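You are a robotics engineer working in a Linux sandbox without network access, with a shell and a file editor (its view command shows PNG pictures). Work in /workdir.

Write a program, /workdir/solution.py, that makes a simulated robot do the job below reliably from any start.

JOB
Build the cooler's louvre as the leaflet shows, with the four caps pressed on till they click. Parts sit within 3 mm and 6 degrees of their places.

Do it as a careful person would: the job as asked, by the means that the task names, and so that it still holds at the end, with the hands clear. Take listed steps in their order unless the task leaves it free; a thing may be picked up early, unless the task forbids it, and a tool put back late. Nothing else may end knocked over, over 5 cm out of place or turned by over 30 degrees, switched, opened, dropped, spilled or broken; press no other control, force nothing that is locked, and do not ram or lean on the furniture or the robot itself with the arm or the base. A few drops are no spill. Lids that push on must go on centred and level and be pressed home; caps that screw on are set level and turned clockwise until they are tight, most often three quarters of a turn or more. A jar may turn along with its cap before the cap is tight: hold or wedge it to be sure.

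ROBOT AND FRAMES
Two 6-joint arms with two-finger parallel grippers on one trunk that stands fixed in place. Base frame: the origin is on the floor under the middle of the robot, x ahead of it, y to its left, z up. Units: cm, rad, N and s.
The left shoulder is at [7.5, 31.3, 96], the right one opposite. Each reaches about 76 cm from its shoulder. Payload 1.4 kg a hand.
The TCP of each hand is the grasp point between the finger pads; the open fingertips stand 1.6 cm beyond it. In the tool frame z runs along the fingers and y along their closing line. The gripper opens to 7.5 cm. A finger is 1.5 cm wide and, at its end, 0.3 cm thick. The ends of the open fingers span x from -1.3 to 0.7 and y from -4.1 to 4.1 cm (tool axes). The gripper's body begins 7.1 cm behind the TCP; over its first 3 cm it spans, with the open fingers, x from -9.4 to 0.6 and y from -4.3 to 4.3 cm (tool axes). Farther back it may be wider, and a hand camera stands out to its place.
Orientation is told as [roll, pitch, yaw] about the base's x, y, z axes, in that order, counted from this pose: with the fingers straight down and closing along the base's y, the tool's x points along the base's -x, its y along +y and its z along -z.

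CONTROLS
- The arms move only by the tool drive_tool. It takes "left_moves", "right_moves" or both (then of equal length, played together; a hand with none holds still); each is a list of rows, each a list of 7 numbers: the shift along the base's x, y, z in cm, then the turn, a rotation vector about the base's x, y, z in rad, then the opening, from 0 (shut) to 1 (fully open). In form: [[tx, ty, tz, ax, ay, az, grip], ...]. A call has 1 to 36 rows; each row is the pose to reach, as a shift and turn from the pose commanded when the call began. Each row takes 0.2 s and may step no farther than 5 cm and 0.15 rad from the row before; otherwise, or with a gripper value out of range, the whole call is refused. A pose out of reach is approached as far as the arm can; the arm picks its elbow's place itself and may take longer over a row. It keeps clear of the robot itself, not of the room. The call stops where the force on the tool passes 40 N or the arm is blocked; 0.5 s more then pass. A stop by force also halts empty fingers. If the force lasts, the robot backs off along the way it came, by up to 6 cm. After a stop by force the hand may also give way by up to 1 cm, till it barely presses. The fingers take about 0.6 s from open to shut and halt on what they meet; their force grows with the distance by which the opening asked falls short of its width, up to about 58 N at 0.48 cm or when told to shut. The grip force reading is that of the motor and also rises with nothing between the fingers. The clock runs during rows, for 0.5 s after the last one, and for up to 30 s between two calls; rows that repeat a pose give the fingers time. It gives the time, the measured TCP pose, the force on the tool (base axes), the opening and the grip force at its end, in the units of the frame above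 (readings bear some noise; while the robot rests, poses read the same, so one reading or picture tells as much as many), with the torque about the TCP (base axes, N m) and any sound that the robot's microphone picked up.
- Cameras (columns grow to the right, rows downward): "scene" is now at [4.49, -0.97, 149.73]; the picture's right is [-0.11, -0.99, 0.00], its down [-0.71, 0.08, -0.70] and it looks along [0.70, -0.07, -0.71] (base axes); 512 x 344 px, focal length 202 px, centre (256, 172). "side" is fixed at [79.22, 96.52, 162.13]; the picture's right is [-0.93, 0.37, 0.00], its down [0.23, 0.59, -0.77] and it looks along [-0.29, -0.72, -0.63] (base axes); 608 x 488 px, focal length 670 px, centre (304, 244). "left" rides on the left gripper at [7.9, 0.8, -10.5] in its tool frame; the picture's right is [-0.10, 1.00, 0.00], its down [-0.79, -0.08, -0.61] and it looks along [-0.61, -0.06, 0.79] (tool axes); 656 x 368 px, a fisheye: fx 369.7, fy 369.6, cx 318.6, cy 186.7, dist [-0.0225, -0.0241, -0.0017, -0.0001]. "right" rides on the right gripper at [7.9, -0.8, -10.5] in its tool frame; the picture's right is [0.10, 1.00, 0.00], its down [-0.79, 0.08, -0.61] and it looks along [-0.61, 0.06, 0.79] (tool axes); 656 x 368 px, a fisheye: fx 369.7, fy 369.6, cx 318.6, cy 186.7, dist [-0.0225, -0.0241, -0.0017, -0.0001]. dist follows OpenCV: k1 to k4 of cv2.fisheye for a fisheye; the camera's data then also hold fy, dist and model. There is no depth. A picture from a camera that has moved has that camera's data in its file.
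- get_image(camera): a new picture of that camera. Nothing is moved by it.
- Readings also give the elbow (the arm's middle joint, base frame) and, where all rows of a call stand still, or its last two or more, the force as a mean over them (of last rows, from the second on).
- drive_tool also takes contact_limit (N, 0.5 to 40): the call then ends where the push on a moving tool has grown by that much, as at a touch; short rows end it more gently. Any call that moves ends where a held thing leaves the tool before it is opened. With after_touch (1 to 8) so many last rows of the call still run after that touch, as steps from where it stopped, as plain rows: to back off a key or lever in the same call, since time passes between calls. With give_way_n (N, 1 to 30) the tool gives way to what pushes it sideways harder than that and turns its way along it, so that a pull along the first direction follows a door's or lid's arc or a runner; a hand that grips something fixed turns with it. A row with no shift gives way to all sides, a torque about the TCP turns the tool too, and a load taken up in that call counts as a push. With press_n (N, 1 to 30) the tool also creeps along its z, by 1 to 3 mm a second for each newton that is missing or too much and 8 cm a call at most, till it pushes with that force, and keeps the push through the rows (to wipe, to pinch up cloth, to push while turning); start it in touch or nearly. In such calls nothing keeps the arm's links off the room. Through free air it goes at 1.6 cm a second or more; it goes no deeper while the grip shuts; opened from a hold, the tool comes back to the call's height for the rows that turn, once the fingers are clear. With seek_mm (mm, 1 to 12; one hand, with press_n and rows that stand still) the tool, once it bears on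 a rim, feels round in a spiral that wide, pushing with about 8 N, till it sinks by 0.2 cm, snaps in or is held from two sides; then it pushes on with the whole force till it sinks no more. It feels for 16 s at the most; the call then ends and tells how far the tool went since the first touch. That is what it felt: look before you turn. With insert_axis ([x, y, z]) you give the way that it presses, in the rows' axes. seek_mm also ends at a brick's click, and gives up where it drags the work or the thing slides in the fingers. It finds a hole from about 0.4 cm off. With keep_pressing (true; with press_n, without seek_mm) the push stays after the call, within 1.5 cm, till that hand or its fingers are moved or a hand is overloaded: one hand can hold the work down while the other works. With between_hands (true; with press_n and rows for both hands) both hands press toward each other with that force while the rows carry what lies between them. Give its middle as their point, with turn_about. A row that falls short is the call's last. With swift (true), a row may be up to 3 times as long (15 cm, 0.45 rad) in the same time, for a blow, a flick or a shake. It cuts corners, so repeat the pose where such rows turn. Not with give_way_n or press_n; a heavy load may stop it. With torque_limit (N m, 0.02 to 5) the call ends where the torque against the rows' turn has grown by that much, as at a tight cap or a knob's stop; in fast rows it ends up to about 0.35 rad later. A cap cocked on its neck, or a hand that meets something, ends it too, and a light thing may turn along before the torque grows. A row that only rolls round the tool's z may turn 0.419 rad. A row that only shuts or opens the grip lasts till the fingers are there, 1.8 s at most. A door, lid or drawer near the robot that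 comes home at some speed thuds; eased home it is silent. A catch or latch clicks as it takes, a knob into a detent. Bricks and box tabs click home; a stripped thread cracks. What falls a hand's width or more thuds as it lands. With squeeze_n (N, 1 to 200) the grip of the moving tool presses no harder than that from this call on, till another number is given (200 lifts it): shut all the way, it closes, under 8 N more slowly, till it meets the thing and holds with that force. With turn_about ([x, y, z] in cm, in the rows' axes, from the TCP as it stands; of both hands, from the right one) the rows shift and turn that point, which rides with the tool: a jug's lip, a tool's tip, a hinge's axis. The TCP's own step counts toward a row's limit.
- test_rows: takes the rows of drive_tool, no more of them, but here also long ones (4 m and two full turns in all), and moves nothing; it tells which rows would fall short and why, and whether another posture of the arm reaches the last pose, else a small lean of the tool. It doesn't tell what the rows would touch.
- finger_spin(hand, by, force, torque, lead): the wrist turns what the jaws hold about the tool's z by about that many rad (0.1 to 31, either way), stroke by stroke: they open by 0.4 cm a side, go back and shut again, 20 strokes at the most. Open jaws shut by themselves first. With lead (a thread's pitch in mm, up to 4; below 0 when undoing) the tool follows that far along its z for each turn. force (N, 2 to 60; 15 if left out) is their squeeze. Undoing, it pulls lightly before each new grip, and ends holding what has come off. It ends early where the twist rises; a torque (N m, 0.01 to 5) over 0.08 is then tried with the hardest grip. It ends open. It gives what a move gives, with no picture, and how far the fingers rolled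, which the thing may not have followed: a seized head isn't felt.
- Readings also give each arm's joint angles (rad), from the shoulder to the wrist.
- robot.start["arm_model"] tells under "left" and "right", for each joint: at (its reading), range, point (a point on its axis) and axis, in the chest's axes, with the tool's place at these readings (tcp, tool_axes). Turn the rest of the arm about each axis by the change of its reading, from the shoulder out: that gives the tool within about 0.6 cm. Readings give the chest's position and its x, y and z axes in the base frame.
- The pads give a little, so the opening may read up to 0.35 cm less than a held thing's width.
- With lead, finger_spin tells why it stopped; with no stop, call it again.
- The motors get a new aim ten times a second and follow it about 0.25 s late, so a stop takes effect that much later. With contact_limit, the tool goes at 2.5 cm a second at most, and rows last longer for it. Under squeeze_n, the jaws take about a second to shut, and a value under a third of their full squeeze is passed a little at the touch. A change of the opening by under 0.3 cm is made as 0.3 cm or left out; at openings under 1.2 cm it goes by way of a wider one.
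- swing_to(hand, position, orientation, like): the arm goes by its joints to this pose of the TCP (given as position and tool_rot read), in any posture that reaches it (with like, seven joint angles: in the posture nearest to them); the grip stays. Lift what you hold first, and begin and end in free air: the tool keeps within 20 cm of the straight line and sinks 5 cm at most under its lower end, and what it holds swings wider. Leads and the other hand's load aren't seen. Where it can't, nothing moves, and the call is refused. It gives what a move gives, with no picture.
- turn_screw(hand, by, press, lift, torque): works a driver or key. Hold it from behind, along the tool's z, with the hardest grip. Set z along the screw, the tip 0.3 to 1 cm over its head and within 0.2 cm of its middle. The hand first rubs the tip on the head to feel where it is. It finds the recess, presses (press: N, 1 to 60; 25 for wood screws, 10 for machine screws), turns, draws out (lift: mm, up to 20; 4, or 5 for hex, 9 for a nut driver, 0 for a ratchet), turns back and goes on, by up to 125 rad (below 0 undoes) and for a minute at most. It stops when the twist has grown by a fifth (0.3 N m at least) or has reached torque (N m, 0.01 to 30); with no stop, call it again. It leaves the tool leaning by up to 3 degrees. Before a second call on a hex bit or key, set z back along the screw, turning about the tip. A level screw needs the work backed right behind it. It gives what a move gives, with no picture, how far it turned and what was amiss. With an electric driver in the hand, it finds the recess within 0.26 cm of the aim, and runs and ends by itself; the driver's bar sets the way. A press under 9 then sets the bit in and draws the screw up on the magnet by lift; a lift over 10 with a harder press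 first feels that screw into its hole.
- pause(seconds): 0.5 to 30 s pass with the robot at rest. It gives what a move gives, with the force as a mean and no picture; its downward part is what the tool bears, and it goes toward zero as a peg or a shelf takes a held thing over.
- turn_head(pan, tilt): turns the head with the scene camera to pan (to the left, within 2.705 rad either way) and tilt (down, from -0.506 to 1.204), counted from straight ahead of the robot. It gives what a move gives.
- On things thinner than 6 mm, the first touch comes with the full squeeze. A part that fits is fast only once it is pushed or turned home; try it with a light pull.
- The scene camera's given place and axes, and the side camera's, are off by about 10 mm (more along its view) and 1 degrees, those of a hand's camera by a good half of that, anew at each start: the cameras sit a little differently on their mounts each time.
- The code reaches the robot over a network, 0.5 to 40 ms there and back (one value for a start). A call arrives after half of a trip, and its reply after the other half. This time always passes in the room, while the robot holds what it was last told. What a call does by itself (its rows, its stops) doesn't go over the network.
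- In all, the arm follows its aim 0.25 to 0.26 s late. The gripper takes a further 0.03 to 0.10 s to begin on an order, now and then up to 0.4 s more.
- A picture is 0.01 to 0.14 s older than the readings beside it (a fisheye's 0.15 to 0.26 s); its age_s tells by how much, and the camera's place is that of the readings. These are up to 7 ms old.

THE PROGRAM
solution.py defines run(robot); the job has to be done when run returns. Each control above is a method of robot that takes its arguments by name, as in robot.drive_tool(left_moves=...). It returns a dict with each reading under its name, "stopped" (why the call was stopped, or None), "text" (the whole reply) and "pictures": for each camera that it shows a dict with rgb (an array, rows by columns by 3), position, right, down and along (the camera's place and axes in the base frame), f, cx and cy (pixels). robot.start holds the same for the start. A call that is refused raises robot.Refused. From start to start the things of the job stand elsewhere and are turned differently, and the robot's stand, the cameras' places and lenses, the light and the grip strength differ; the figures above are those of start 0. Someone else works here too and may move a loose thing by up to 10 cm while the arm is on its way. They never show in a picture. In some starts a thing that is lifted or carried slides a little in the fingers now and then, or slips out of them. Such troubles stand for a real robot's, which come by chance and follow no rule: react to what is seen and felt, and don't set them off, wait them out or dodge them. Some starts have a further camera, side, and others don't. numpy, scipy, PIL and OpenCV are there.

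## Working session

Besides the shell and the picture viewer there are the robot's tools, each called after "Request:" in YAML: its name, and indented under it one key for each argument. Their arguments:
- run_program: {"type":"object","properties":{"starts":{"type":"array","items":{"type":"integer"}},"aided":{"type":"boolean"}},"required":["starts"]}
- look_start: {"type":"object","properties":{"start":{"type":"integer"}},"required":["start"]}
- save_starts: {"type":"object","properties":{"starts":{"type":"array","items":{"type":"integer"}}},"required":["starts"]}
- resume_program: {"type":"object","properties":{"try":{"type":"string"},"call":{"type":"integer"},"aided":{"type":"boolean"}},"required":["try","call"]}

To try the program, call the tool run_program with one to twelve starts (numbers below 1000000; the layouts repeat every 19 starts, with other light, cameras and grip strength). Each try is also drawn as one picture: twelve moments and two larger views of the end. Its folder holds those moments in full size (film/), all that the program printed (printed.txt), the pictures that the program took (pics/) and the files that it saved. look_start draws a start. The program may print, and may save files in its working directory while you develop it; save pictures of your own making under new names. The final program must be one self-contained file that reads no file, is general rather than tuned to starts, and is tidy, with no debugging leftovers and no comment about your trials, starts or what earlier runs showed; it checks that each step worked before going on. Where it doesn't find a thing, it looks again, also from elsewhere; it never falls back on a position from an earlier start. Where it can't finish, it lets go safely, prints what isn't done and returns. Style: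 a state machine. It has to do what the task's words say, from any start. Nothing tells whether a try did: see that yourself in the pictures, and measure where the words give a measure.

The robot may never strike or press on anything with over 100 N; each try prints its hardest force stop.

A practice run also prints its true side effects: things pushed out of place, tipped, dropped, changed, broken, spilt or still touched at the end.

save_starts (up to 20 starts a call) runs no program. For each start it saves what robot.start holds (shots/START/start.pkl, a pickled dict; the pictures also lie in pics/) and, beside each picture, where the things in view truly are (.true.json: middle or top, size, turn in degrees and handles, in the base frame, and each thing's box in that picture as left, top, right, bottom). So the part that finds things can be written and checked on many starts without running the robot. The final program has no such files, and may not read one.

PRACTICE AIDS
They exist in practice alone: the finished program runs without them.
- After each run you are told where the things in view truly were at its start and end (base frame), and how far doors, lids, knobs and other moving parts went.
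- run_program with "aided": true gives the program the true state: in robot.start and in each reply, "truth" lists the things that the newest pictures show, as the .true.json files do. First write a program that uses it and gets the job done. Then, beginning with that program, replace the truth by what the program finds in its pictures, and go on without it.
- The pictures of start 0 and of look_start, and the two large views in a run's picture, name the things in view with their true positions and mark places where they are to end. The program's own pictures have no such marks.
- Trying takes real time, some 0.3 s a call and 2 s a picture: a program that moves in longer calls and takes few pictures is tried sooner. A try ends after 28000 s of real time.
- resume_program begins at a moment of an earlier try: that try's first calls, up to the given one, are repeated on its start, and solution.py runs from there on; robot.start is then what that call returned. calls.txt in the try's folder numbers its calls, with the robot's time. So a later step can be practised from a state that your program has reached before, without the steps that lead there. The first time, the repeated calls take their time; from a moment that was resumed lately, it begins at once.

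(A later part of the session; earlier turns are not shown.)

```bash
cd /workdir; cat src/e_kin.py src/f_parts.py src/g_hand.py
```

```text
# ---------------------------------------------------------------- kinematics of an arm

BASES = {"left": np.array([6.0, 30.0, 96.0]), "right": np.array([6.0, -30.0, 96.0])}
SHOULDER, UPPER, FORE, LINK = 2.0, 26.4, np.hypot(24.5, 6.0), 7.4
WRIST_TO_TCP = np.array([4.4, 0.0, 16.63])
# Joints: heading, shoulder, elbow (0 is straight), wrist pitch, wrist yaw, roll.
LOWEST = np.array([-2.5, -1.536, 0.0, -1.296, -1.536, -2.059])
HIGHEST = np.array([2.5, 2.059, 2.8, 1.776, 1.536, 2.059])


def about(axis, angles):
    """Rotations about a coordinate axis, one for each angle."""
    i, j = (axis + 1) % 3, (axis + 2) % 3
    rot = np.zeros(np.shape(angles) + (3, 3))
    rot[..., axis, axis] = 1
    rot[..., i, i] = rot[..., j, j] = np.cos(angles)
    rot[..., j, i] = np.sin(angles)
    rot[..., i, j] = -rot[..., j, i]
    return rot


def poses(positions, rots):
    T = np.zeros(np.shape(rots)[:-2] + (4, 4))
    T[..., :3, :3], T[..., :3, 3], T[..., 3, 3] = rots, positions, 1
    return T


def skeleton(side, joints):
    """The places of shoulder, elbow and the two wrist joints."""
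    slopes = np.cumsum(joints[..., 1:4], -1)
    lengths = np.array([UPPER, FORE, LINK])
    out, up = (np.insert(np.cumsum(lengths * f(slopes), -1), 0, 0, -1) for f in (np.sin, np.cos))
    heading = joints[..., :1]
    return BASES[side] + np.stack([(out + SHOULDER) * np.cos(heading), (out + SHOULDER) * np.sin(heading), up], -1)


def forward(side, joints):
    q = np.moveaxis(joints, -1, 0)
    rots = about(2, q[0]) @ about(1, q[1] + q[2] + q[3] - np.pi) @ about(0, q[4]) @ about(2, q[5]) @ DOWN
    return poses(skeleton(side, joints)[..., 3, :] + rots @ WRIST_TO_TCP, rots)


def inverse(side, T, bend=0.0):
    """The joints for tool poses, with at least that bend of the elbow, and the arm's reach to spare in cm."""
    wrist = T[..., :3, 3] - T[..., :3, :3] @ WRIST_TO_TCP - BASES[side]
    heading = np.arctan2(wrist[..., 1], wrist[..., 0])
    M = about(2, -heading) @ T[..., :3, :3] @ DOWN
    pitch = np.arctan2(M[..., 0, 2], M[..., 2, 2])
    out = np.hypot(wrist[..., 0], wrist[..., 1]) - SHOULDER + LINK * np.sin(pitch)
    up = wrist[..., 2] + LINK * np.cos(pitch)
    distance = np.hypot(out, up)
    elbow = np.arccos(np.clip((distance ** 2 - UPPER ** 2 - FORE ** 2) / (2 * UPPER * FORE), -1, np.cos(bend)))
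    shoulder = np.arctan2(out, up) - np.arctan2(FORE * np.sin(elbow), UPPER + FORE * np.cos(elbow))
    joints = np.stack([heading, shoulder, elbow, pitch + np.pi - shoulder - elbow,
                       -np.arcsin(np.clip(M[..., 1, 2], -1, 1)), np.arctan2(M[..., 1, 0], M[..., 1, 1])], -1)
    return joints, UPPER + FORE - distance


def jacobian(side, joints):
    """Shift (cm) and turn of the tool in the base's axes per radian of each joint, a row a joint."""
    T = forward(side, joints)
    return np.array([change(T, moved) / 1e-5 for moved in forward(side, joints + 1e-5 * np.eye(6))])


# ---------------------------------------------------------------- the parts (cm, each from the middle of its foot)

SIDES = (1, -1)
SLOTS = (np.arange(8) - 3.5) * 2.8      # the vanes' places along the frame
RAIL, RAIL_TOP = 7.5, 3.9               # the rails' middle lines, across the frame, and their height
POST, POST_TOP = 12.2, 6.1              # the posts' places along the rails, and their height
PIN = 2.6                               # the height of a vane's pins over its foot
BOARD = 0.6                             # the jig's board under the frame
TABLE_GUESS = 74.0                      # where the search for the frame begins
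HALF_TURN = level((0, 0, 0), np.pi)


class Kind:
    """A sort of thing: shape and colour for pictures, boxes to keep clear of, and its foot's height at rest."""

    def __init__(self, name, shape, colour, boxes, foot):
        self.name, self.shape, self.colour, self.foot = name, shape, colour, foot
        boxes = np.sort(np.array(boxes, float), axis=1)
        self.middles, self.halves = boxes.mean(1), (boxes[:, 1] - boxes[:, 0]) / 2
        self.hull = box(boxes[:, 0].min(0), boxes[:, 1].max(0))
        self.axis = np.eye(3)[np.argmax(self.hull[-1] - self.hull[0])]
        self.sight_points = grid(*(a + (b - a) * np.array([0, 0.04, 0.15, 0.5, 0.85, 0.96, 1] if b - a > 6 else [0, 1])
                                   for a, b in zip(*self.hull[[0, -1]])))
        self.skin = np.vstack([grid(*(np.linspace(a, b, int((b - a) / 2.5) + 2) for a, b in zip(*ends)))
                               for ends in boxes])

    def distance(self, points):
        out = np.abs(points[:, None] - self.middles) - self.halves
        return (np.linalg.norm(np.maximum(out, 0), axis=2) + np.minimum(out.max(2), 0)).min(1)


def frame_kind():
    blocks, rods = [], []
    boxes = [((-15.0, -9.8, -BOARD), (15.0, 9.8, 0.0))]
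    for s in SIDES:
        blocks.append(box((-13.4, s * 6.8, 0), (13.4, s * 8.2, 3.1)))
        for a, b in zip(np.r_[-13.4, SLOTS + 0.31], np.r_[SLOTS - 0.31, 13.4]):
            first = [(a, RAIL_TOP)] if a == -13.4 else [(a, RAIL_TOP - 0.2), (a + 0.2, RAIL_TOP)]
            last = [(b, RAIL_TOP)] if b == 13.4 else [(b, RAIL_TOP - 0.2), (b - 0.2, RAIL_TOP)]
            blocks.append(prism([(a, 3.1), (b, 3.1)] + first + last, 1, s * 6.8, s * 8.2))
        blocks.append(box((s * 12.4, -6.8, 0), (s * 13.4, 6.8, 3.5)))
        rods += [((t * POST, s * RAIL, RAIL_TOP), (t * POST, s * RAIL, POST_TOP - 0.12), 0.275) for t in SIDES]
        boxes += [((-13.4, s * 6.8, 0), (13.4, s * 8.2, RAIL_TOP)), ((s * 12.4, -8.2, 0), (s * 13.4, 8.2, 3.5)),
                  ((-15.0, s * 8.2, 0), (15.0, s * 9.8, 1.1)), ((s * 13.4, -9.8, 0), (s * 15.0, 9.8, 1.1))]
        boxes += [((t * POST - 0.3, s * RAIL - 0.3, 0), (t * POST + 0.3, s * RAIL + 0.3, POST_TOP)) for t in SIDES]
    return Kind("frame", Shape(blocks, rods, pitch=0.25), "grey", boxes, BOARD)


def vane_kind():
    blocks = [box((-0.15, -6.62, 0), (0.15, 6.62, 1.8))]
    blocks += [prism([(s * 0.7, 1.8), (s * 6.62, 1.8), (s * 6.62, 3.4), (s * 0.9, 3.4), (s * 0.7, 3.2)], 0, -0.15, 0.15)
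               for s in SIDES]
    rods = [((0, s * 6.62, PIN), (0, s * 8.1, PIN), 0.27) for s in SIDES]
    boxes = [((-0.15, -6.6, 0), (0.15, 6.6, 3.4)), ((-0.25, -8.1, 2.35), (0.25, 8.1, 2.85))]
    return Kind("vane", Shape(blocks, rods, pitch=0.15), "cream", boxes, 0.6)


def link_kind():
    body, knob = ((-10.8, -0.6, 0), (10.8, 0.6, 2.0)), ((-0.95, -0.55, 2.0), (0.95, 0.55, 4.2))
    blocks = [box((-10.8, -0.6, 0.8), body[1]), box(*knob)]
    blocks += [box((a, -0.6, 0), (b, 0.6, 0.8)) for a, b in zip(np.r_[-10.8, SLOTS + 0.2], np.r_[SLOTS - 0.2, 10.8])]
    return Kind("link bar", Shape(blocks), "orange", [body, knob], 0.0)


def strip_kind():
    body = (-13.0, -0.7, 0), (13.0, 0.7, 1.0)
    shape = Shape([box((-12.985, -0.685, 0.015), (12.985, 0.685, 0.985))], rings=[((s * POST, 0, 1.0), EZ, 0.32) for s in SIDES], pitch=0.12)
    shape.core = grid(span(12, 1.0), [0.0], [0.5])
    return Kind("keeper strip", shape, "blue", [body], 1.2)


FRAME, VANE, LINK_BAR, STRIP = frame_kind(), vane_kind(), link_kind(), strip_kind()
CAP = Kind("cap", Shape([], [((0, 0, 0), (0, 0, 1.43), 0.8)], pitch=0.1), "black",
           [((-0.75, -0.75, 0), (0.75, 0.75, 1.6))], 0.0)
LOUVRE = Kind("louvre", None, None, [((-13.4, -8.2, 0), (13.4, 8.2, 5.2))], BOARD)
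STAND = Kind("vane stand", None, None, [((-11.5, -5.0, 0), (11.5, 5.0, 1.5))], 0.0)
REST = Kind("strip rest", None, None,
            [((s * 6.5, -4.5, 0), (s * 7.5, 4.5, 1.2)) for s in SIDES] + [((-7, -0.5, 0), (7, 0.5, 1.2))], 0.0)
TRUNK = Kind("robot's trunk", None, None, [((-20, -60, 60), (16.2, 60, 86.4)), ((-6, -6, 86), (6, 6, 150))] +
             [((0, s * 23.7, 86), (12.4, s * 36.3, 98.2)) for s in SIDES], 0.0)


# ---------------------------------------------------------------- the gripper (tool axes)

FULL = 7.5                              # the widest opening
# A finger's cross-sections: z, how far it reaches back along x, and its thickness.
FINGER = np.array([(1.6, -0.6, 0.15), (1.3, -1.3, 0.2), (-1.04, -2.94, 0.62), (-5.13, -5.8, 2.32), (-6.0, -6.4, 2.32)])
FRONT = 0.68
CAMERA = np.array([8.4, 0.0, -12.6])    # the middle of its housing
FINGER_SHAPES = [Shape([np.vstack([box((back, 0, z), (FRONT, s * thick, z)) for z, back, thick in sections])
                        for sections in (FINGER[:3], FINGER[2:])], pitch=9) for s in SIDES]
CARRIAGE_SHAPE = Shape([box((-9.4, -6.2, -9.0), (0.75, 6.2, -5.9))], pitch=9)
BODY_SHAPE = Shape([], [((-4.4, 0, -8.0), (-4.4, 0, -22.0), 4.2), ((0, 0, -12.0), (9.0, 0, -10.5), 1.3)], pitch=9)


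def finger_edges(width):
    """The edges of the fingers that their own camera sees plainly."""
    lines = [((FRONT, 0.2, 1.28), (FRONT, 0.58, -0.83), 16), ((FRONT, 0.72, -1.286), (FRONT, 2.066, -4.516), 24),
             ((FRONT, 0.045, 1.6), (FRONT, 0.1, 1.6), 2)]
    if width > 3:
        lines.append(((-1.7, 0.006, 0.76), (-4.783, 0.048, -3.72), 24))
    return Wire([((a + EY * width / 2) * [1, s, 1], (b + EY * width / 2) * [1, s, 1], n)
                 for a, b, n in lines for s in SIDES])


# ---------------------------------------------------------------- an arm with its gripper and camera

RUN_UP = np.array([0.022, 0.03, 0.024, -0.034, -0.034, 0.026])       # more than friction and backlash take up
# A way's last rows: the share of the run-up still to go, and the share of the descent made.
ENDING = np.array([[1, 1, 0.65, 0.35, 0.15, 0.04, 0, 0, 0, 0, 0, 0], [0, 0, 0, 0, 0.1, 0.25, 0.45, 0.65, 0.8, 0.92, 1, 1]])
STIFFNESS = np.array([80.0, 80.0, 80.0, 15.0, 15.0, 15.0])           # N m per radian


class Trouble(Exception):
    """A step did not work."""


class Lost(Trouble):
    """A thing is not where it was thought to be."""

    def __init__(self, thing, what):
        super().__init__(f"the {thing.kind.name} {what}")
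        self.thing = thing


def off_trunk(T):
    """The room between the hand's camera and the robot's trunk, for poses of the tool as they are read."""
    return TRUNK.distance(apply(T, CAMERA[None]).reshape(-1, 3)).reshape(T.shape[:-2]) - 2.3


class ArmModel:
    """How the true arms depart from their readings, learnt from sightings of the frame.

    For each arm: six joint offsets, two sags and a shift; for both: the trunk's shift and turn."""

    MEAN = [0, 0.003, -0.015, 0.02, 0, 0, 0.008, 0.003, 0, 0, 0]
    SIGMA = [0.015, 0.012, 0.02, 0.03, 0.03, 0.06, 0.008, 0.01, 0.25, 0.25, 0.25]
    PLAY = np.array([0.15, 0.15, 0.15, 0.008, 0.008, 0.008])         # what the model leaves over

    def __init__(self):
        self.x = np.r_[self.MEAN, self.MEAN, np.zeros(4)]
        self.doubt = np.diag(np.r_[self.SIGMA, self.SIGMA, 4, 4, 2, 0.06] ** 2)

    @staticmethod
    def _terms(side, joints, x):
        own = x[:11] if side == "left" else x[11:22]
        lean = np.sin(np.cumsum(joints[..., 1:4], -1))
        offsets = own[:6] + 0 * joints
        offsets[..., 1] += own[6] * (lean @ [1.0, 0.7, 0.2] - 1.2)
        offsets[..., 3] += own[7] * lean[..., 2]
        return offsets, level(x[22:25] + own[8:], x[25])

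    def pose_at(self, side, joints, x=None):
        """The tool's true poses for these readings of the joints."""
        offsets, trunk = self._terms(side, joints, self.x if x is None else x)
        return trunk @ forward(side, joints + offsets)

    def bones(self, side, joints):
        offsets, trunk = self._terms(side, joints, self.x)
        return apply(trunk, skeleton(side, joints + offsets))

    def joints_for(self, side, T):
        """The joints' readings for true poses, and the room to spare in cm (negative out of reach)."""
        joints, spare = inverse(side, inv(self._terms(side, np.zeros(6), self.x)[1]) @ T)
        joints = joints - self._terms(side, joints, self.x)[0]
        room = np.minimum(joints - LOWEST, HIGHEST - joints)[..., [0, 1, 3, 4, 5]].min(-1)
        return joints, np.min([spare, 25 * (room - 0.04), off_trunk(forward(side, joints)) - 0.8], axis=0)

    def learn(self, side, joints, T, covariance):
        """Takes in that the tool truly stood at T at these readings."""
        x = self.x
        for _ in range(2):
            back = inv(self.pose_at(side, joints, x))
            rates = np.array([step_of(back @ self.pose_at(side, joints, x + 1e-5 * e)) for e in np.eye(len(x))]).T / 1e-5
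            spread = rates @ self.doubt @ rates.T + covariance + np.diag(self.PLAY ** 2)
            gain = self.doubt @ rates.T @ np.linalg.inv(spread)
            x = self.x + gain @ (step_of(back @ T) + rates @ (x - self.x))
        self.x = x
        self.doubt += np.diag((0.02 * np.r_[self.SIGMA, self.SIGMA, np.zeros(4)]) ** 2) - gain @ rates @ self.doubt


def gripper_sights(picture, T, width):
    """A gripper as things that hide, with T the tool's pose in the camera's axes."""
    fingers = [Sight(picture, shape, T @ pose(EY * s * width / 2), False, 0.1) for s, shape in zip(SIDES, FINGER_SHAPES)]
    return fingers + [Sight(picture, CARRIAGE_SHAPE, T, False, 0.1)]


class View:
    """A picture with the joints, the tool's pose and the opening that go with it."""

    def __init__(self, hand, data):
        self.hand, self.picture = hand, Picture(data)
        self.joints, self.tool, self.width = hand.joints, hand.T, hand.width
        self._free = None

    @property
    def camera(self):
        return self.tool @ self.hand.mount

    def gripper(self):
        """The camera's own gripper, as things that hide."""
        return gripper_sights(self.picture, inv(self.hand.mount), self.width)

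    def free(self, pixels):
        """Whether pixels lie in the picture and beside the gripper."""
        if self._free is None:
            size = self.picture.size
            rays = 30 * self.picture.rays(grid(np.arange(2, size[1], 4), np.arange(2, size[0], 4))[:, ::-1])
            self._free = np.float32(~np.any([s.hides(rays, 0.2) for s in self.gripper()], 0)).reshape(size[::-1] // 4)
        return (self.picture.sample(self._free, (pixels - 2) / 4) > 0.99) & self.picture.inside(pixels)


class Hand:
    """T is the tool's true pose as best known; aim is the pose that the robot was last told;
    clicked: whether the last catch that was heard took, rather than let go."""

    def __init__(self, robot, side, model):
        self.robot, self.side, self.model = robot, side, model
        self.residual, self.lag = np.eye(4), np.zeros(6)
        self.opening, self.load, self.parked, self.clicked = FULL, None, False, False
        self.take(robot.start)
        self.aim = self.read
        data = robot.start["pictures"][side]
        axes = Rotation.from_matrix(np.transpose([data["right"], data["down"], data["along"]])).as_matrix()
        self.mount = inv(self.read) @ pose(data["position"], axes)
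        self.first_view = View(self, data)

    def take(self, reply):
        def reading(name):
            return np.array(reply[f"{self.side}_{name}"])

        self.reply = reply
        self.read = pose(reading("position"), Rotation.from_euler("xyz", reading("tool_rot")).as_matrix() @ DOWN)
        self.joints = inverse(self.side, self.read)[0]
        self.width = float(reading("width"))
        self.force = reading("mean force" if f"{self.side}_mean force" in reply else "wrist_force")  #D
        for sound in re.findall("snap|click|pop", str(reply.get("heard"))):
            self.clicked = sound != "pop"

    # ------------------------------------------------------------ readings against truth

    def pose_at(self, joints):
        return self.model.pose_at(self.side, joints)

    def joints_for(self, T):
        return self.model.joints_for(self.side, T)

    @property
    def T(self):
        return self.pose_at(self.joints) @ self.residual

    def calibrate(self, views):
        """Finds the camera's place on the hand from the fingers' edges."""
        wires = [finger_edges(view.width) for view in views]

        def scene(x):
            return [Sight(view.picture, wire, inv(self.mount @ nudge(x))) for view, wire in zip(views, wires)]

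        x = np.zeros(6)
        for steps, blur in ((((1.6, 0.16), (1.2, 0.12), (2.4, 0.4)), 3.0), (((0.3, 0.05), (0.2, 0.04), (0.6, 0.15)), 0.8)):
            offsets = grid(*(span(*s) for s in steps), [0], [0], [0])
            x = x + offsets[np.argmax(search(scene, x, offsets, blur))]
        fit = Fit(scene, [0.6, 0.6, 1.0, 0.008, 0.008, 0.008], x, reaches=(6, 5, 4, 3, 2, 2))
        if fit.quality > 0.35:
            self.mount = self.mount @ nudge(fit.x)
        return fit.quality

    # ------------------------------------------------------------ pictures

    def view(self):
        return View(self, self.robot.get_image(camera=self.side)["pictures"][self.side])

    # ------------------------------------------------------------ moving

    def play(self, rows, openings=None, **options):
        """Sends poses as rows; False if the robot stopped short."""
        openings = np.broadcast_to(self.opening if openings is None else openings, len(rows))
        for first in range(0, len(rows), 36):
            part = slice(first, first + 36)
            moves = [[*change(self.aim, T).tolist(), float(w / FULL)] for T, w in zip(rows[part], openings[part])]
            self.take(self.robot.drive_tool(**{f"{self.side}_moves": moves}, **options))
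            self.aim, self.opening = rows[part][-1], float(openings[part][-1])
            if self.reply["stopped"] or "out of reach" in self.reply["text"]:
                note("STOP", self.side, self.reply["stopped"], self.reply["text"][:150])  #D
                self.aim = self.read
                if self.load and "left the tool" in str(self.reply["stopped"]):
                    raise Lost(self.load, "slipped out of the fingers")
                return False
        return True

    def _aim_for(self, T):
        """The joints to ask for, so that the tool truly comes to rest at T."""
        read = forward(self.side, self.joints_for(T @ inv(self.residual))[0])
        return np.clip(inverse(self.side, changed(read, self.lag), 0.13)[0], LOWEST + 0.01, HIGHEST - 0.01)

    def _rows(self, stations, pace):
        """Rows from the present aim through joint stations, easing in and out, pace cm a row at most."""
        stations = np.vstack([inverse(self.side, self.aim)[0], stations])
        dense = np.vstack([np.linspace(a, b, 12, endpoint=False) for a, b in zip(stations, stations[1:])] + [stations[-1]])
        T = forward(self.side, dense)
        steps = np.maximum(np.linalg.norm(np.diff(T[:, :3, 3], axis=0), axis=1),
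                           25 * np.linalg.norm(np.diff(T[:, :3, :3], axis=0), axis=(1, 2))) + 1e-6
        way = np.r_[0, np.cumsum(steps)]
        count = int(way[-1] / pace) + 1
        speed = np.minimum(1, (np.minimum(np.arange(count + 2), np.arange(count + 2)[::-1]) + 1) / 2.5)
        marks = np.cumsum(speed) / speed.sum() * way[-1]
        return np.array([np.interp(marks, way, column) for column in dense.T]).T

    def settle(self, T, via=(), opening=None, drop=0.0):
        """Goes to T by way of joint stations, the last `drop` cm straight down. Every joint ends its way in
        the same sense each time, so that friction and backlash leave the same lag, which is allowed for.
        An arm that is blocked goes back the way it came."""
        top, goal = self._aim_for(shifted(T, drop * EZ)), self._aim_for(T)
        if drop and self.T[2, 3] < T[2, 3] + drop - 0.3:
            via = [top]
        behind, down = ENDING[:, :None if drop else 7]
        ending = np.clip(top - np.outer(behind, RUN_UP) + np.outer(down, goal - top), LOWEST + 0.005, HIGHEST - 0.005)
        way = np.vstack([self.joints, self._rows([*via, ending[0]], 4.0), ending[1:]])
        done = self.play(forward(self.side, way[1:]), opening)
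        if not done and (self.reply["stopped"] or "would meet" in self.reply["text"]):
            reached = np.argmin(np.linalg.norm(way - self.joints, axis=1))
            self.play(forward(self.side, self._rows(way[max(reached - 1, 0)::-1], 3.0)))
        lag = change(self.read, self.aim)
        if done and np.linalg.norm(lag[:3]) < 1.6:
            news = lag - self.lag
            self.lag = self.lag + news * (1.0 if np.linalg.norm(news[:3]) > 0.45 else 0.45)
        return done

    def home(self, T, points, tolerance, drop):
        """Settles at T again and again, till the readings put the points (tool axes) close enough."""
        for attempt in range(8):
            self.settle(T, drop=drop)
            miss = np.abs(apply(self.T, points) - apply(T, points)).max(0)
            if miss[:2].max() < tolerance * (1 + attempt / 8) and miss[2] < 0.18:
                break
        note("home", attempt + 1, miss)  #D

    def press(self, force):
        """Asks each joint for as much more as it gives under that downward force (N)."""
        joints = inverse(self.side, self.aim)[0]
        more = jacobian(self.side, self.joints)[:, 2] * -force / 100 / STIFFNESS
        count = int(abs(force) / 2.5) + 1
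        return self.play(forward(self.side, joints + np.outer(np.minimum(np.arange(1, count + 3) / count, 1), more)))

    def slide(self, T, pace=0.5, opening=None):
        """Goes to T in a straight line."""
        start = self.aim
        step = change(start, forward(self.side, self._aim_for(T)))
        count = int(max(np.linalg.norm(step[:3]), 30 * np.linalg.norm(step[3:])) / pace) + 1
        return self.play([changed(start, step * min(1, k / count)) for k in range(1, count + 2)], opening)

    def follow(self, T):
        """Goes straight to T in short steps, each allowing for the lag that the last one left; False if it is held up."""
        start, step = self.T, change(self.T, T)
        count = int(np.linalg.norm(step[:3]) / 0.7) + 1
        for k in range(1, count + 1):
            if not self.slide(changed(start, step * k / count), 0.3) or np.linalg.norm(change(self.read, self.aim)[:3]) > 2.5:
                return False
            self.lag = change(self.read, self.aim)
        return True

    def grip(self, opening, **options):
        return self.play([self.aim] * 2, opening, **options)
```

```bash
cd /workdir; cat src/h_world.py src/i_find.py
```

```text
# ---------------------------------------------------------------- what is where

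CAMERA_SIGMA = np.array([0.3, 0.3, 0.3, 0.012, 0.012, 0.012])
AT_REST = np.array([0.4, 0.4, 0.08, 0.006, 0.006, 0.02])
ASKEW = np.array([0.5, 0.5, 0.08, 0.006, 0.04, 0.04])
IN_HAND = np.array([0.15, 0.15, 0.15, 0.03, 0.03, 0.03])
CAP_IN_HAND = np.array([0.15, 0.15, 0.15, 0.012, 0.012, 0.012])
LANDMARK = {FRAME: 1.0, VANE: 0.2, LINK_BAR: 0.3, STRIP: 0.5, CAP: 0.3}       # how far a seated part is trusted


class Thing:
    """T is its pose; while a hand holds it, grip is its pose in the tool's axes."""

    def __init__(self, kind, T, place=None):
        self.kind, self._T, self.place = kind, T, place
        self.hand = self.grip = None
        self.misses = 0

    @property
    def T(self):
        return self.hand.T @ self.grip if self.hand else self._T

    @T.setter
    def T(self, T):
        if self.hand:
            self.grip = inv(self.hand.T) @ T
        self._T = T

    @property
    def seated(self):
        return getattr(self.place, "seat", False)

    def held_by(self, hand):
        T = self.T
        if self.hand:
            self.hand.load = None
        self.hand = hand
        if hand:
            hand.load = self
        self.T = T


class Observation:
    """Fits the frame and the loose things (thing: sigma) to pictures that were taken together."""

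    def __init__(self, world, views, loose, anchored=True, wide=1.0):
        self.world, self.views, self.loose = world, views, list(loose)
        self.shown = [t for t in world.things if t.kind.shape] + [t for t in loose if t not in world.things]
        self.poses = {thing: thing.T for thing in self.shown}
        self.landmarks = [t for t in self.shown if t is world.frame or t.seated and t not in loose]
        self.tools = {hand: hand.T for hand in world.hands}
        sigmas = [CAMERA_SIGMA * wide] * len(views) + [np.array(s, float) for s in loose.values()]
        if any(thing.kind is CAP for thing in loose):
            sigmas[len(views):] = [s * [1, 1, 1, 1, 1, 1e-3 if t.kind is CAP else 1] for t, s in loose.items()]
        self.sigma = np.concatenate(sigmas)
        x = np.zeros(len(self.sigma))
        self.anchors = set()
        for n in range(len(views) if anchored and world.frame else 0):
            x = self._anchor(x, n)
        for n, thing in enumerate(self.loose, len(views)):
            sigma = self._block(n)
            if not (self.anchors or thing.hand):
                sigma[6 * n:6 * n + 6] = np.hypot(sigmas[n], CAMERA_SIGMA * wide)
            x = home_in(lambda y: self.scene(y, {(v, thing) for v in views}), x, sigma)
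        used = self.anchors | {(view, thing) for view in views for thing in loose}
        self.fit = Fit(lambda y: self.scene(y, used), self.sigma, x)
        for n, thing in enumerate(self.loose, len(views)):
            shift = self._lengthwise(thing) if len(views) > 1 and thing.kind is not CAP else 0
            if np.linalg.norm(shift) > 0.12:
                x = self.fit.x.copy()
                x[6 * n:6 * n + 3] += shift
                self.sigma[6 * n:6 * n + 3] += 2 * np.abs(shift)
                self.fit = Fit(lambda y: self.scene(y, used), self.sigma, x)
        self.x = self.fit.x

    def _lengthwise(self, thing):
        """How far along its length a long thing lies from its fit, as told by its ends."""
        shifts = span(1.8, 0.04)
        score = sum(sight.ends_score(self.fit.sights, thing.kind.axis, shifts) for sight in self.sights_of(thing))
        plain = score.max() > 1.15 * score[len(shifts) // 2] + 6
        return plain * shifts[np.argmax(score)] * thing.kind.axis

    def sights_of(self, thing):
        return [sight for sight in self.fit.sights if sight.used and sight.key[1] is thing]

    def _block(self, n):
        return self.sigma * (np.arange(len(self.sigma)) // 6 == n)

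    def _anchor(self, x, n):
        """Sets one camera by the frame and what sits in it, if enough of them shows."""
        used = {(self.views[n], thing) for thing in self.landmarks}
        sights = self.scene(x, used)
        if sum(len(sight.outline(sights)[0]) for sight in sights if sight.used) < 90:
            return x
        block = np.eye(len(x))[6 * n:6 * n + 6]
        rest, best = x - block.T @ block @ x, None
        for scale in (1, 3):
            found = home_in(lambda y: self.scene(y, used), x, self._block(n) * scale, 4000 * scale)
            fit = Fit(lambda y: self.scene(rest + y @ block, used), self.sigma[:6] * scale, block @ found, (5, 4, 3))
            best = max(fit, best or fit, key=lambda fit: fit.quality)
            if best.quality > 0.58:
                break
        if best.quality < 0.42:
            return x
        self.anchors |= used
        return rest + best.x @ block

    def tool(self, view, x=None):
        n = self.views.index(view)
        return view.tool @ nudge((self.x if x is None else x)[6 * n:6 * n + 6])

    def pose(self, thing, x=None):
        x = self.x if x is None else x
        T = self.poses[thing]
        for view in self.views:
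            if thing.hand is view.hand:
                T = self.tool(view, x) @ thing.grip
        if thing in self.loose:
            n = len(self.views) + self.loose.index(thing)
            T = T @ nudge(x[6 * n:6 * n + 6])
        return T

    def scene(self, x, used):
        sights = []
        placed = {thing: self.pose(thing, x) for thing in self.shown}
        tools = {**self.tools, **{view.hand: self.tool(view, x) for view in self.views}}
        for view in self.views:
            back = inv(self.tool(view, x) @ view.hand.mount)
            for thing, T in placed.items():
                look = (None, LANDMARK[thing.kind]) if thing in self.landmarks else (thing.kind.colour, 1.0)
                sights.append(Sight(view.picture, thing.kind.shape, back @ T, (view, thing) in used, 0.03, *look))
                sights[-1].key = view, thing
            sights += view.gripper()
            other = self.world.other(view.hand)
            if view.joints is view.hand.joints:
                sights += gripper_sights(view.picture, back @ tools[other], other.width)
                sights.append(Sight(view.picture, BODY_SHAPE, back @ tools[other], False, 0.2))
        return sights

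    def seen(self, thing, views=None):
        """The share of a thing's visible edges that were found, and how many edge points are visible."""
        pick = [getattr(s, "key", None) in [(view, thing) for view in views or self.views] for s in self.fit.sights]
        count = self.fit.count[pick].sum()
        return self.fit.match[pick] @ self.fit.count[pick] / max(count, 1), count

    def colour(self, thing, halo=0.0):
        """How well the thing's inside shows its colour; with halo, a ring of that radius about its middle."""
        values = [[]]
        for sight in self.sights_of(thing):
            points = sight.shape.core
            if halo:
                middle = points.mean(0)
                points = Shape.circle(middle, inv(sight.T)[:3, 3] - middle, halo, np.arange(24) * np.pi / 12)[0]
            points = points[sight.in_view(points, self.fit.sights)]
            if len(points):
                values.append(sight.picture.sample(sight.picture.likeness(thing.kind.colour), sight.pixels(points)))
        values = np.concatenate(values)
        return values.mean() if len(values) else 0.0

    def shows(self, thing):
        """Whether the thing is plainly there where it was fitted: by edges and colour, or, as colours
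        tell little in shade, by its edges alone if it was expected there."""
        (quality, points), colour = self.seen(thing), self.colour(thing)
        plain = quality > 0.45 and colour - (2.5 * self.colour(thing, 1.8) if thing.kind is CAP else 0) > 0.4
        expected = quality > 0.55 and thing in self.world.things and (thing.kind is not CAP or colour > 0.4)
        return points > 25 and (plain or expected)

    def adopt(self, things=None):
        """Takes the fitted poses as the truth about the hands and these things."""
        found = {thing: self.pose(thing) for thing in (self.loose if things is None else things)}
        for n, view in enumerate(self.views):
            hand, T = view.hand, self.tool(view)
            if self.seen(self.world.frame, [view])[1] > 150 and self.seen(self.world.frame, [view])[0] > 0.45:
                hand.model.learn(hand.side, view.joints, T, self.fit.covariance[6 * n:6 * n + 6, 6 * n:6 * n + 6])
            if view.joints is hand.joints:
                hand.residual = inv(hand.pose_at(hand.joints)) @ T
        for thing, T in found.items():
            thing.T = T


class World:
    def __init__(self, robot):
        model = ArmModel()
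        self.hands = [Hand(robot, side, model) for side in ("left", "right")]
        self.things, self.lost, self.frame, self.bench = [], [], None, None

    @property
    def table(self):
        return self.frame.T[2, 3] - BOARD

    def all(self, kind):
        return [thing for thing in self.things if thing.kind is kind]

    def forget(self, thing):
        """Strikes out a thing that is not where it was thought to be."""
        thing.held_by(None)
        self.things.remove(thing)
        self.lost.append(thing)

    def other(self, hand):
        return self.hands[hand is self.hands[0]]

    def resting(self, kind, place, yaw):
        return level([place[0], place[1], self.table + kind.foot], yaw)


# ---------------------------------------------------------------- finding things on the table

CELL = 0.4
MAP_X, MAP_Y = np.arange(22, 88, CELL), np.arange(-80, 76, CELL)
FRAME_BLOCK = Shape([box((-13.7, -8.5, 0), (13.7, 8.5, 4.2))], pitch=9)
ROUGH = np.array([0.8, 0.8, 0.25, 0.01, 0.01, 0.04])


def top_view(views, colour, height, frame=None):
    """The pictures' likeness to a colour, laid on a level plane, and which cells they show (past the frame, if given)."""
    cells = grid(MAP_X, MAP_Y, [height]).reshape(len(MAP_X), len(MAP_Y), 3)
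    total, weight = np.zeros((2,) + cells.shape[:2], np.float32)
    for view in views:
        seen = apply(inv(view.camera), cells)
        pixels = view.picture.project(seen)
        shown = (view.free(pixels) & (seen[..., 2] > 1)) * (30 / np.linalg.norm(seen, axis=-1)) ** 3
        if frame:
            back = inv(frame.T)
            shown *= ~FRAME_BLOCK.hides(apply(back, view.camera[:3, 3]), apply(back, cells.reshape(-1, 3)), 0.0).reshape(shown.shape)
        total += shown * view.picture.sample(view.picture.likeness(colour), pixels)
        weight += shown
    return total / np.maximum(weight, 1e-6), np.float32(weight > 0.03)


def on_map(image, points):
    cells = np.round((points[..., :2] - [MAP_X[0], MAP_Y[0]]) / CELL).astype(int)
    i, j = np.moveaxis(np.clip(cells, 0, np.array(image.shape) - 1), -1, 0)
    return image[i, j]


def mean_under(image, kernel):
    return cv2.filter2D(image, -1, np.float32(kernel / np.abs(kernel).sum()), borderType=cv2.BORDER_CONSTANT)


def peaks(score, size, step, count, least):
    """The best places and turns by score(u, v), a map for a window whose cells lie at (u, v)."""
    steps, yaws = span(size, CELL), np.arange(0, np.pi, step)
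    scores = [score(*(grid(steps, steps) @ turn(EZ * yaw)[:2, :2]).T.reshape(2, len(steps), -1)) for yaw in yaws]
    best, which = np.max(scores, 0), np.argmax(scores, 0)
    tops = np.argwhere((best == ndimage.maximum_filter(best, 7)) & (best > least))
    return [(np.array([MAP_X[i], MAP_Y[j]]), yaws[which[i, j]]) for i, j in tops[np.argsort(-best[tuple(tops.T)])[:count]]]


def patches(views, colour, height, half, count, wall=99.0, rim=(1.0, 2.4), step=3 * DEG, within=1):
    """The likeliest places and turns of a rectangle (half sizes) that stands out from a rim around it."""
    likeness, shown = top_view(views, colour, height)

    def score(u, v):
        out = np.maximum(np.abs(u) - half[0], np.abs(v) - half[1])
        apart = np.maximum(out, -out - wall)
        inner, outer = (mean_under(likeness * shown, mask) * (1 + slack) / (mean_under(shown, mask) + slack)
                        for mask, slack in ((1.0 * (apart <= 0), 0.5), (1.0 * (apart > rim[0]) * (apart < rim[1]), 0.05)))
        return (inner - outer) * within

    return peaks(score, np.hypot(*half) + rim[1], step, count, 0.15)


class Bench:
    """Maps of the table top: how far each cell lies within its edge, and how high the leaflet stands there."""

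    def __init__(self, world, views):
        def largest(mask):
            labels = ndimage.label(mask)[0]
            return labels == np.argmax(np.bincount(labels.ravel(), minlength=2)[1:]) + 1

        def rounded(mask, operation, size):
            disc = cv2.getStructuringElement(cv2.MORPH_ELLIPSE, (int(size / CELL) | 1,) * 2)
            return cv2.morphologyEx(np.uint8(mask), operation, disc) > 0

        self.away = world.frame.T[:3, 1] * np.sign(world.frame.T[0, 1])
        wood = np.prod(top_view(views, "wood", world.table), 0)
        white = np.prod(top_view(views, "white", world.table, world.frame), 0)
        cells = grid(MAP_X, MAP_Y, [world.table]).reshape(len(MAP_X), len(MAP_Y), 3)
        along, across, _ = np.moveaxis(apply(inv(world.frame.T), cells), -1, 0)
        behind = (across * np.sign(world.frame.T[0, 1]) > 10) & (np.abs(along) < 45)
        card = largest(rounded(rounded(white > 0.5, cv2.MORPH_CLOSE, 3) & behind, cv2.MORPH_OPEN, 5))
        card = rounded(card, cv2.MORPH_CLOSE, 15)
        self.leaflet = (ndimage.distance_transform_edt(~card) - ndimage.distance_transform_edt(card)) * CELL
        jig = (np.abs(along) < 16) & (np.abs(across - 2 * np.sign(world.frame.T[0, 1])) < 13)
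        top = rounded(rounded(wood > 0.4, cv2.MORPH_OPEN, 1.5) | jig | card, cv2.MORPH_CLOSE, 7)
        self.inside = ndimage.distance_transform_edt(largest(ndimage.binary_fill_holes(top))) * CELL

    def off_leaflet(self, points, table):
        """About the distance of points from the leaflet, which leans away from its foot."""
        return on_map(self.leaflet, points - 0.3 * (points[..., 2:] - table) * self.away)


def best_views(world, views, kind, T, count):
    """The views that show most of a thing there, and largest."""
    def worth(view):
        seen = apply(inv(view.camera) @ T, kind.skin)
        free = view.free(view.picture.project(seen)) & (seen[:, 2] > 1)
        for thing in world.things:
            if thing.kind.shape and thing.kind is not kind and free.any():
                free[free] = ~Sight(view.picture, thing.kind.shape, inv(view.camera) @ thing.T).hides(seen[free])
        return free.mean() ** 2 / np.linalg.norm(seen.mean(0))

    worths = np.array([worth(view) for view in views])
    return [views[n] for n in np.argsort(-worths)[:count] if worths[n] > 0.3 * worths.max()]


def match(view, kind, members, guess, sigma, tries):
    """Fits a rigid group of things of one kind to a picture; gives the fit and the group's pose."""
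    hidden = view.gripper()

    def scene(x):
        T = inv(view.camera) @ guess @ nudge(x)
        return [Sight(view.picture, kind.shape, T @ member) for member in members] + hidden

    fit = Fit(scene, 2 * sigma, home_in(scene, np.zeros(6), sigma, tries), reaches=(8, 6, 5, 4, 3, 2, 2, 1.5))
    return fit, guess @ nudge(fit.x)


def find_frame(world, views):
    """Looks for the frame in one hand's pictures, and sets that arm's model by it."""
    height = world.table if world.frame else TABLE_GUESS
    sigma = np.array([1.2, 1.2, 1.0, 0.04, 0.04, 0.04])
    for place, yaw in patches(views, "grey", height + 2.5, (13.4, 8.6), 6, wall=2.6, rim=(1.2, 3.0)):
        guess = level([*place, height + BOARD], yaw)
        for view in best_views(world, views, FRAME, guess, 2):
            fit, T = match(view, FRAME, [np.eye(4)], guess, sigma, 20000)
            if fit.count[0] < 300 or fit.quality < 0.58:
                continue
            if world.frame is None:
                world.frame = Thing(FRAME, level(T[:3, 3], wrap(yaw_of(T) + np.pi / 2, np.pi) - np.pi / 2))
                world.things.append(world.frame)
            if T[:3, 0] @ world.frame.T[:3, 0] < 0:
                T = T @ HALF_TURN
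            view.hand.model.learn(view.hand.side, view.joints, world.frame.T @ inv(T) @ view.tool, np.zeros((6, 6)))
            return True
    return False


def anchor(world, views):
    """Sets each picture's place by the frame where it shows, else by the arm's model."""
    for view in views:
        view.tool = view.hand.pose_at(view.joints)
        seen = Observation(world, [view], {})
        seen.adopt()
        view.tool = seen.tool(view)


def find_vanes(world, views, slots):
    """The pose of the stand, which holds vanes at those of its slots; None if it is not seen."""
    members = [pose([SLOTS[k], 0, 0]) for k in slots]
    middle, half = SLOTS[slots].mean(), np.ptp(SLOTS[slots]) / 2 + 1.4
    white = np.prod(top_view(views, "cream", world.table + 3.2), 0)

    def stripes(u, v):
        window = (np.abs(u) < half) * (np.abs(v) < 6.6)
        waves = (mean_under(white, window * f(2 * np.pi * u / 2.8)) for f in (np.cos, np.sin))
        return np.hypot(*waves) * (world.bench.leaflet > 3)

    def fitted(view, guess, scale):
        fit, T = match(view, VANE, members, guess, scale * np.array([1.0, 0.8, 0.25, 0.01, 0.01, 0.05]), int(3000 * scale))
        return fit.match.sum() / len(slots) * (fit.count.sum() > 80 * len(slots)), T

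    for place, yaw in peaks(stripes, np.hypot(half, 6.6), 3 * DEG, 5, 0.02):
        guess = world.resting(VANE, place, yaw) @ pose([-middle, 0, 0])
        for view in best_views(world, views, STAND, guess, 2):
            quality, T = fitted(view, guess, 1.0)
            while quality > 0.35:
                beside = max((fitted(view, T @ pose([s * 2.8, 0, 0]), 0.15) for s in SIDES), key=lambda found: found[0])
                if beside[0] <= quality:
                    break
                quality, T = beside
            if quality > 0.55:
                return world.resting(STAND, T[:3, 3], yaw_of(T))
    return None


def find_loose(world, views, kind, count):
    """Up to count things of a kind that stand on the table and are not yet known, the plainest first."""
    within = (world.bench.inside > 0.8) & (world.bench.leaflet > -0.5)
    if kind is CAP:
        places = [p for view in views for p in patches([view], "black", world.table + 0.8, (0.7, 0.7), 12, step=4, within=within)]
    else:
        places = patches(views, kind.colour, world.table + kind.foot + 1.0, (kind.hull[-1, 0], 0.9), count + 4, within=within)
    found, tried = {}, []
    for place, yaw in places:
        thing = Thing(kind, world.resting(kind, place, yaw))
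        if any(np.linalg.norm(place - p) < 0.8 for p in tried) or not plausible(world, thing, list(found)):
            continue
        tried.append(place)
        chosen = best_views(world, views, kind, thing.T, 3 if kind is CAP else 2)
        if len(chosen) < (2 if kind is CAP else 1):
            continue
        seen = Observation(world, chosen, {thing: ROUGH}, anchored=False, wide=0.4)
        T = seen.pose(thing)
        thing.T = world.resting(kind, T[:3, 3], yaw_of(T))
        quality, points = seen.seen(thing)
        thing.misses = sum(t.kind is kind and np.linalg.norm((t.T - T)[:3, 3]) < 1.5 for t in world.lost)
        plainness = quality + 0.3 * seen.colour(thing) - 0.15 * thing.misses
        if seen.shows(thing) and points > 80 and plainness > 0.6 and plausible(world, thing, list(found)):
            found[thing] = plainness
            thing.note = f"q{quality:.2f}/{points} c{seen.colour(thing):.2f}"  #D
    return sorted(found, key=found.get, reverse=True)[:count]


def plausible(world, thing, others):
    """Whether a thing would be within the arms' range and in nothing else."""
    middle = thing.kind.hull.mean(0)
    if min(np.linalg.norm(thing.T[:2, 3] - base[:2]) for base in BASES.values()) > 80:
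        return False
    spine = apply(thing.T, middle * np.array([[1, 1, 1], [1, 1, 1.8]]))
    return all(other.kind.distance(apply(inv(other.T), spine)).min() > 0.45
               for other in world.things + others if other.kind is not REST)
```

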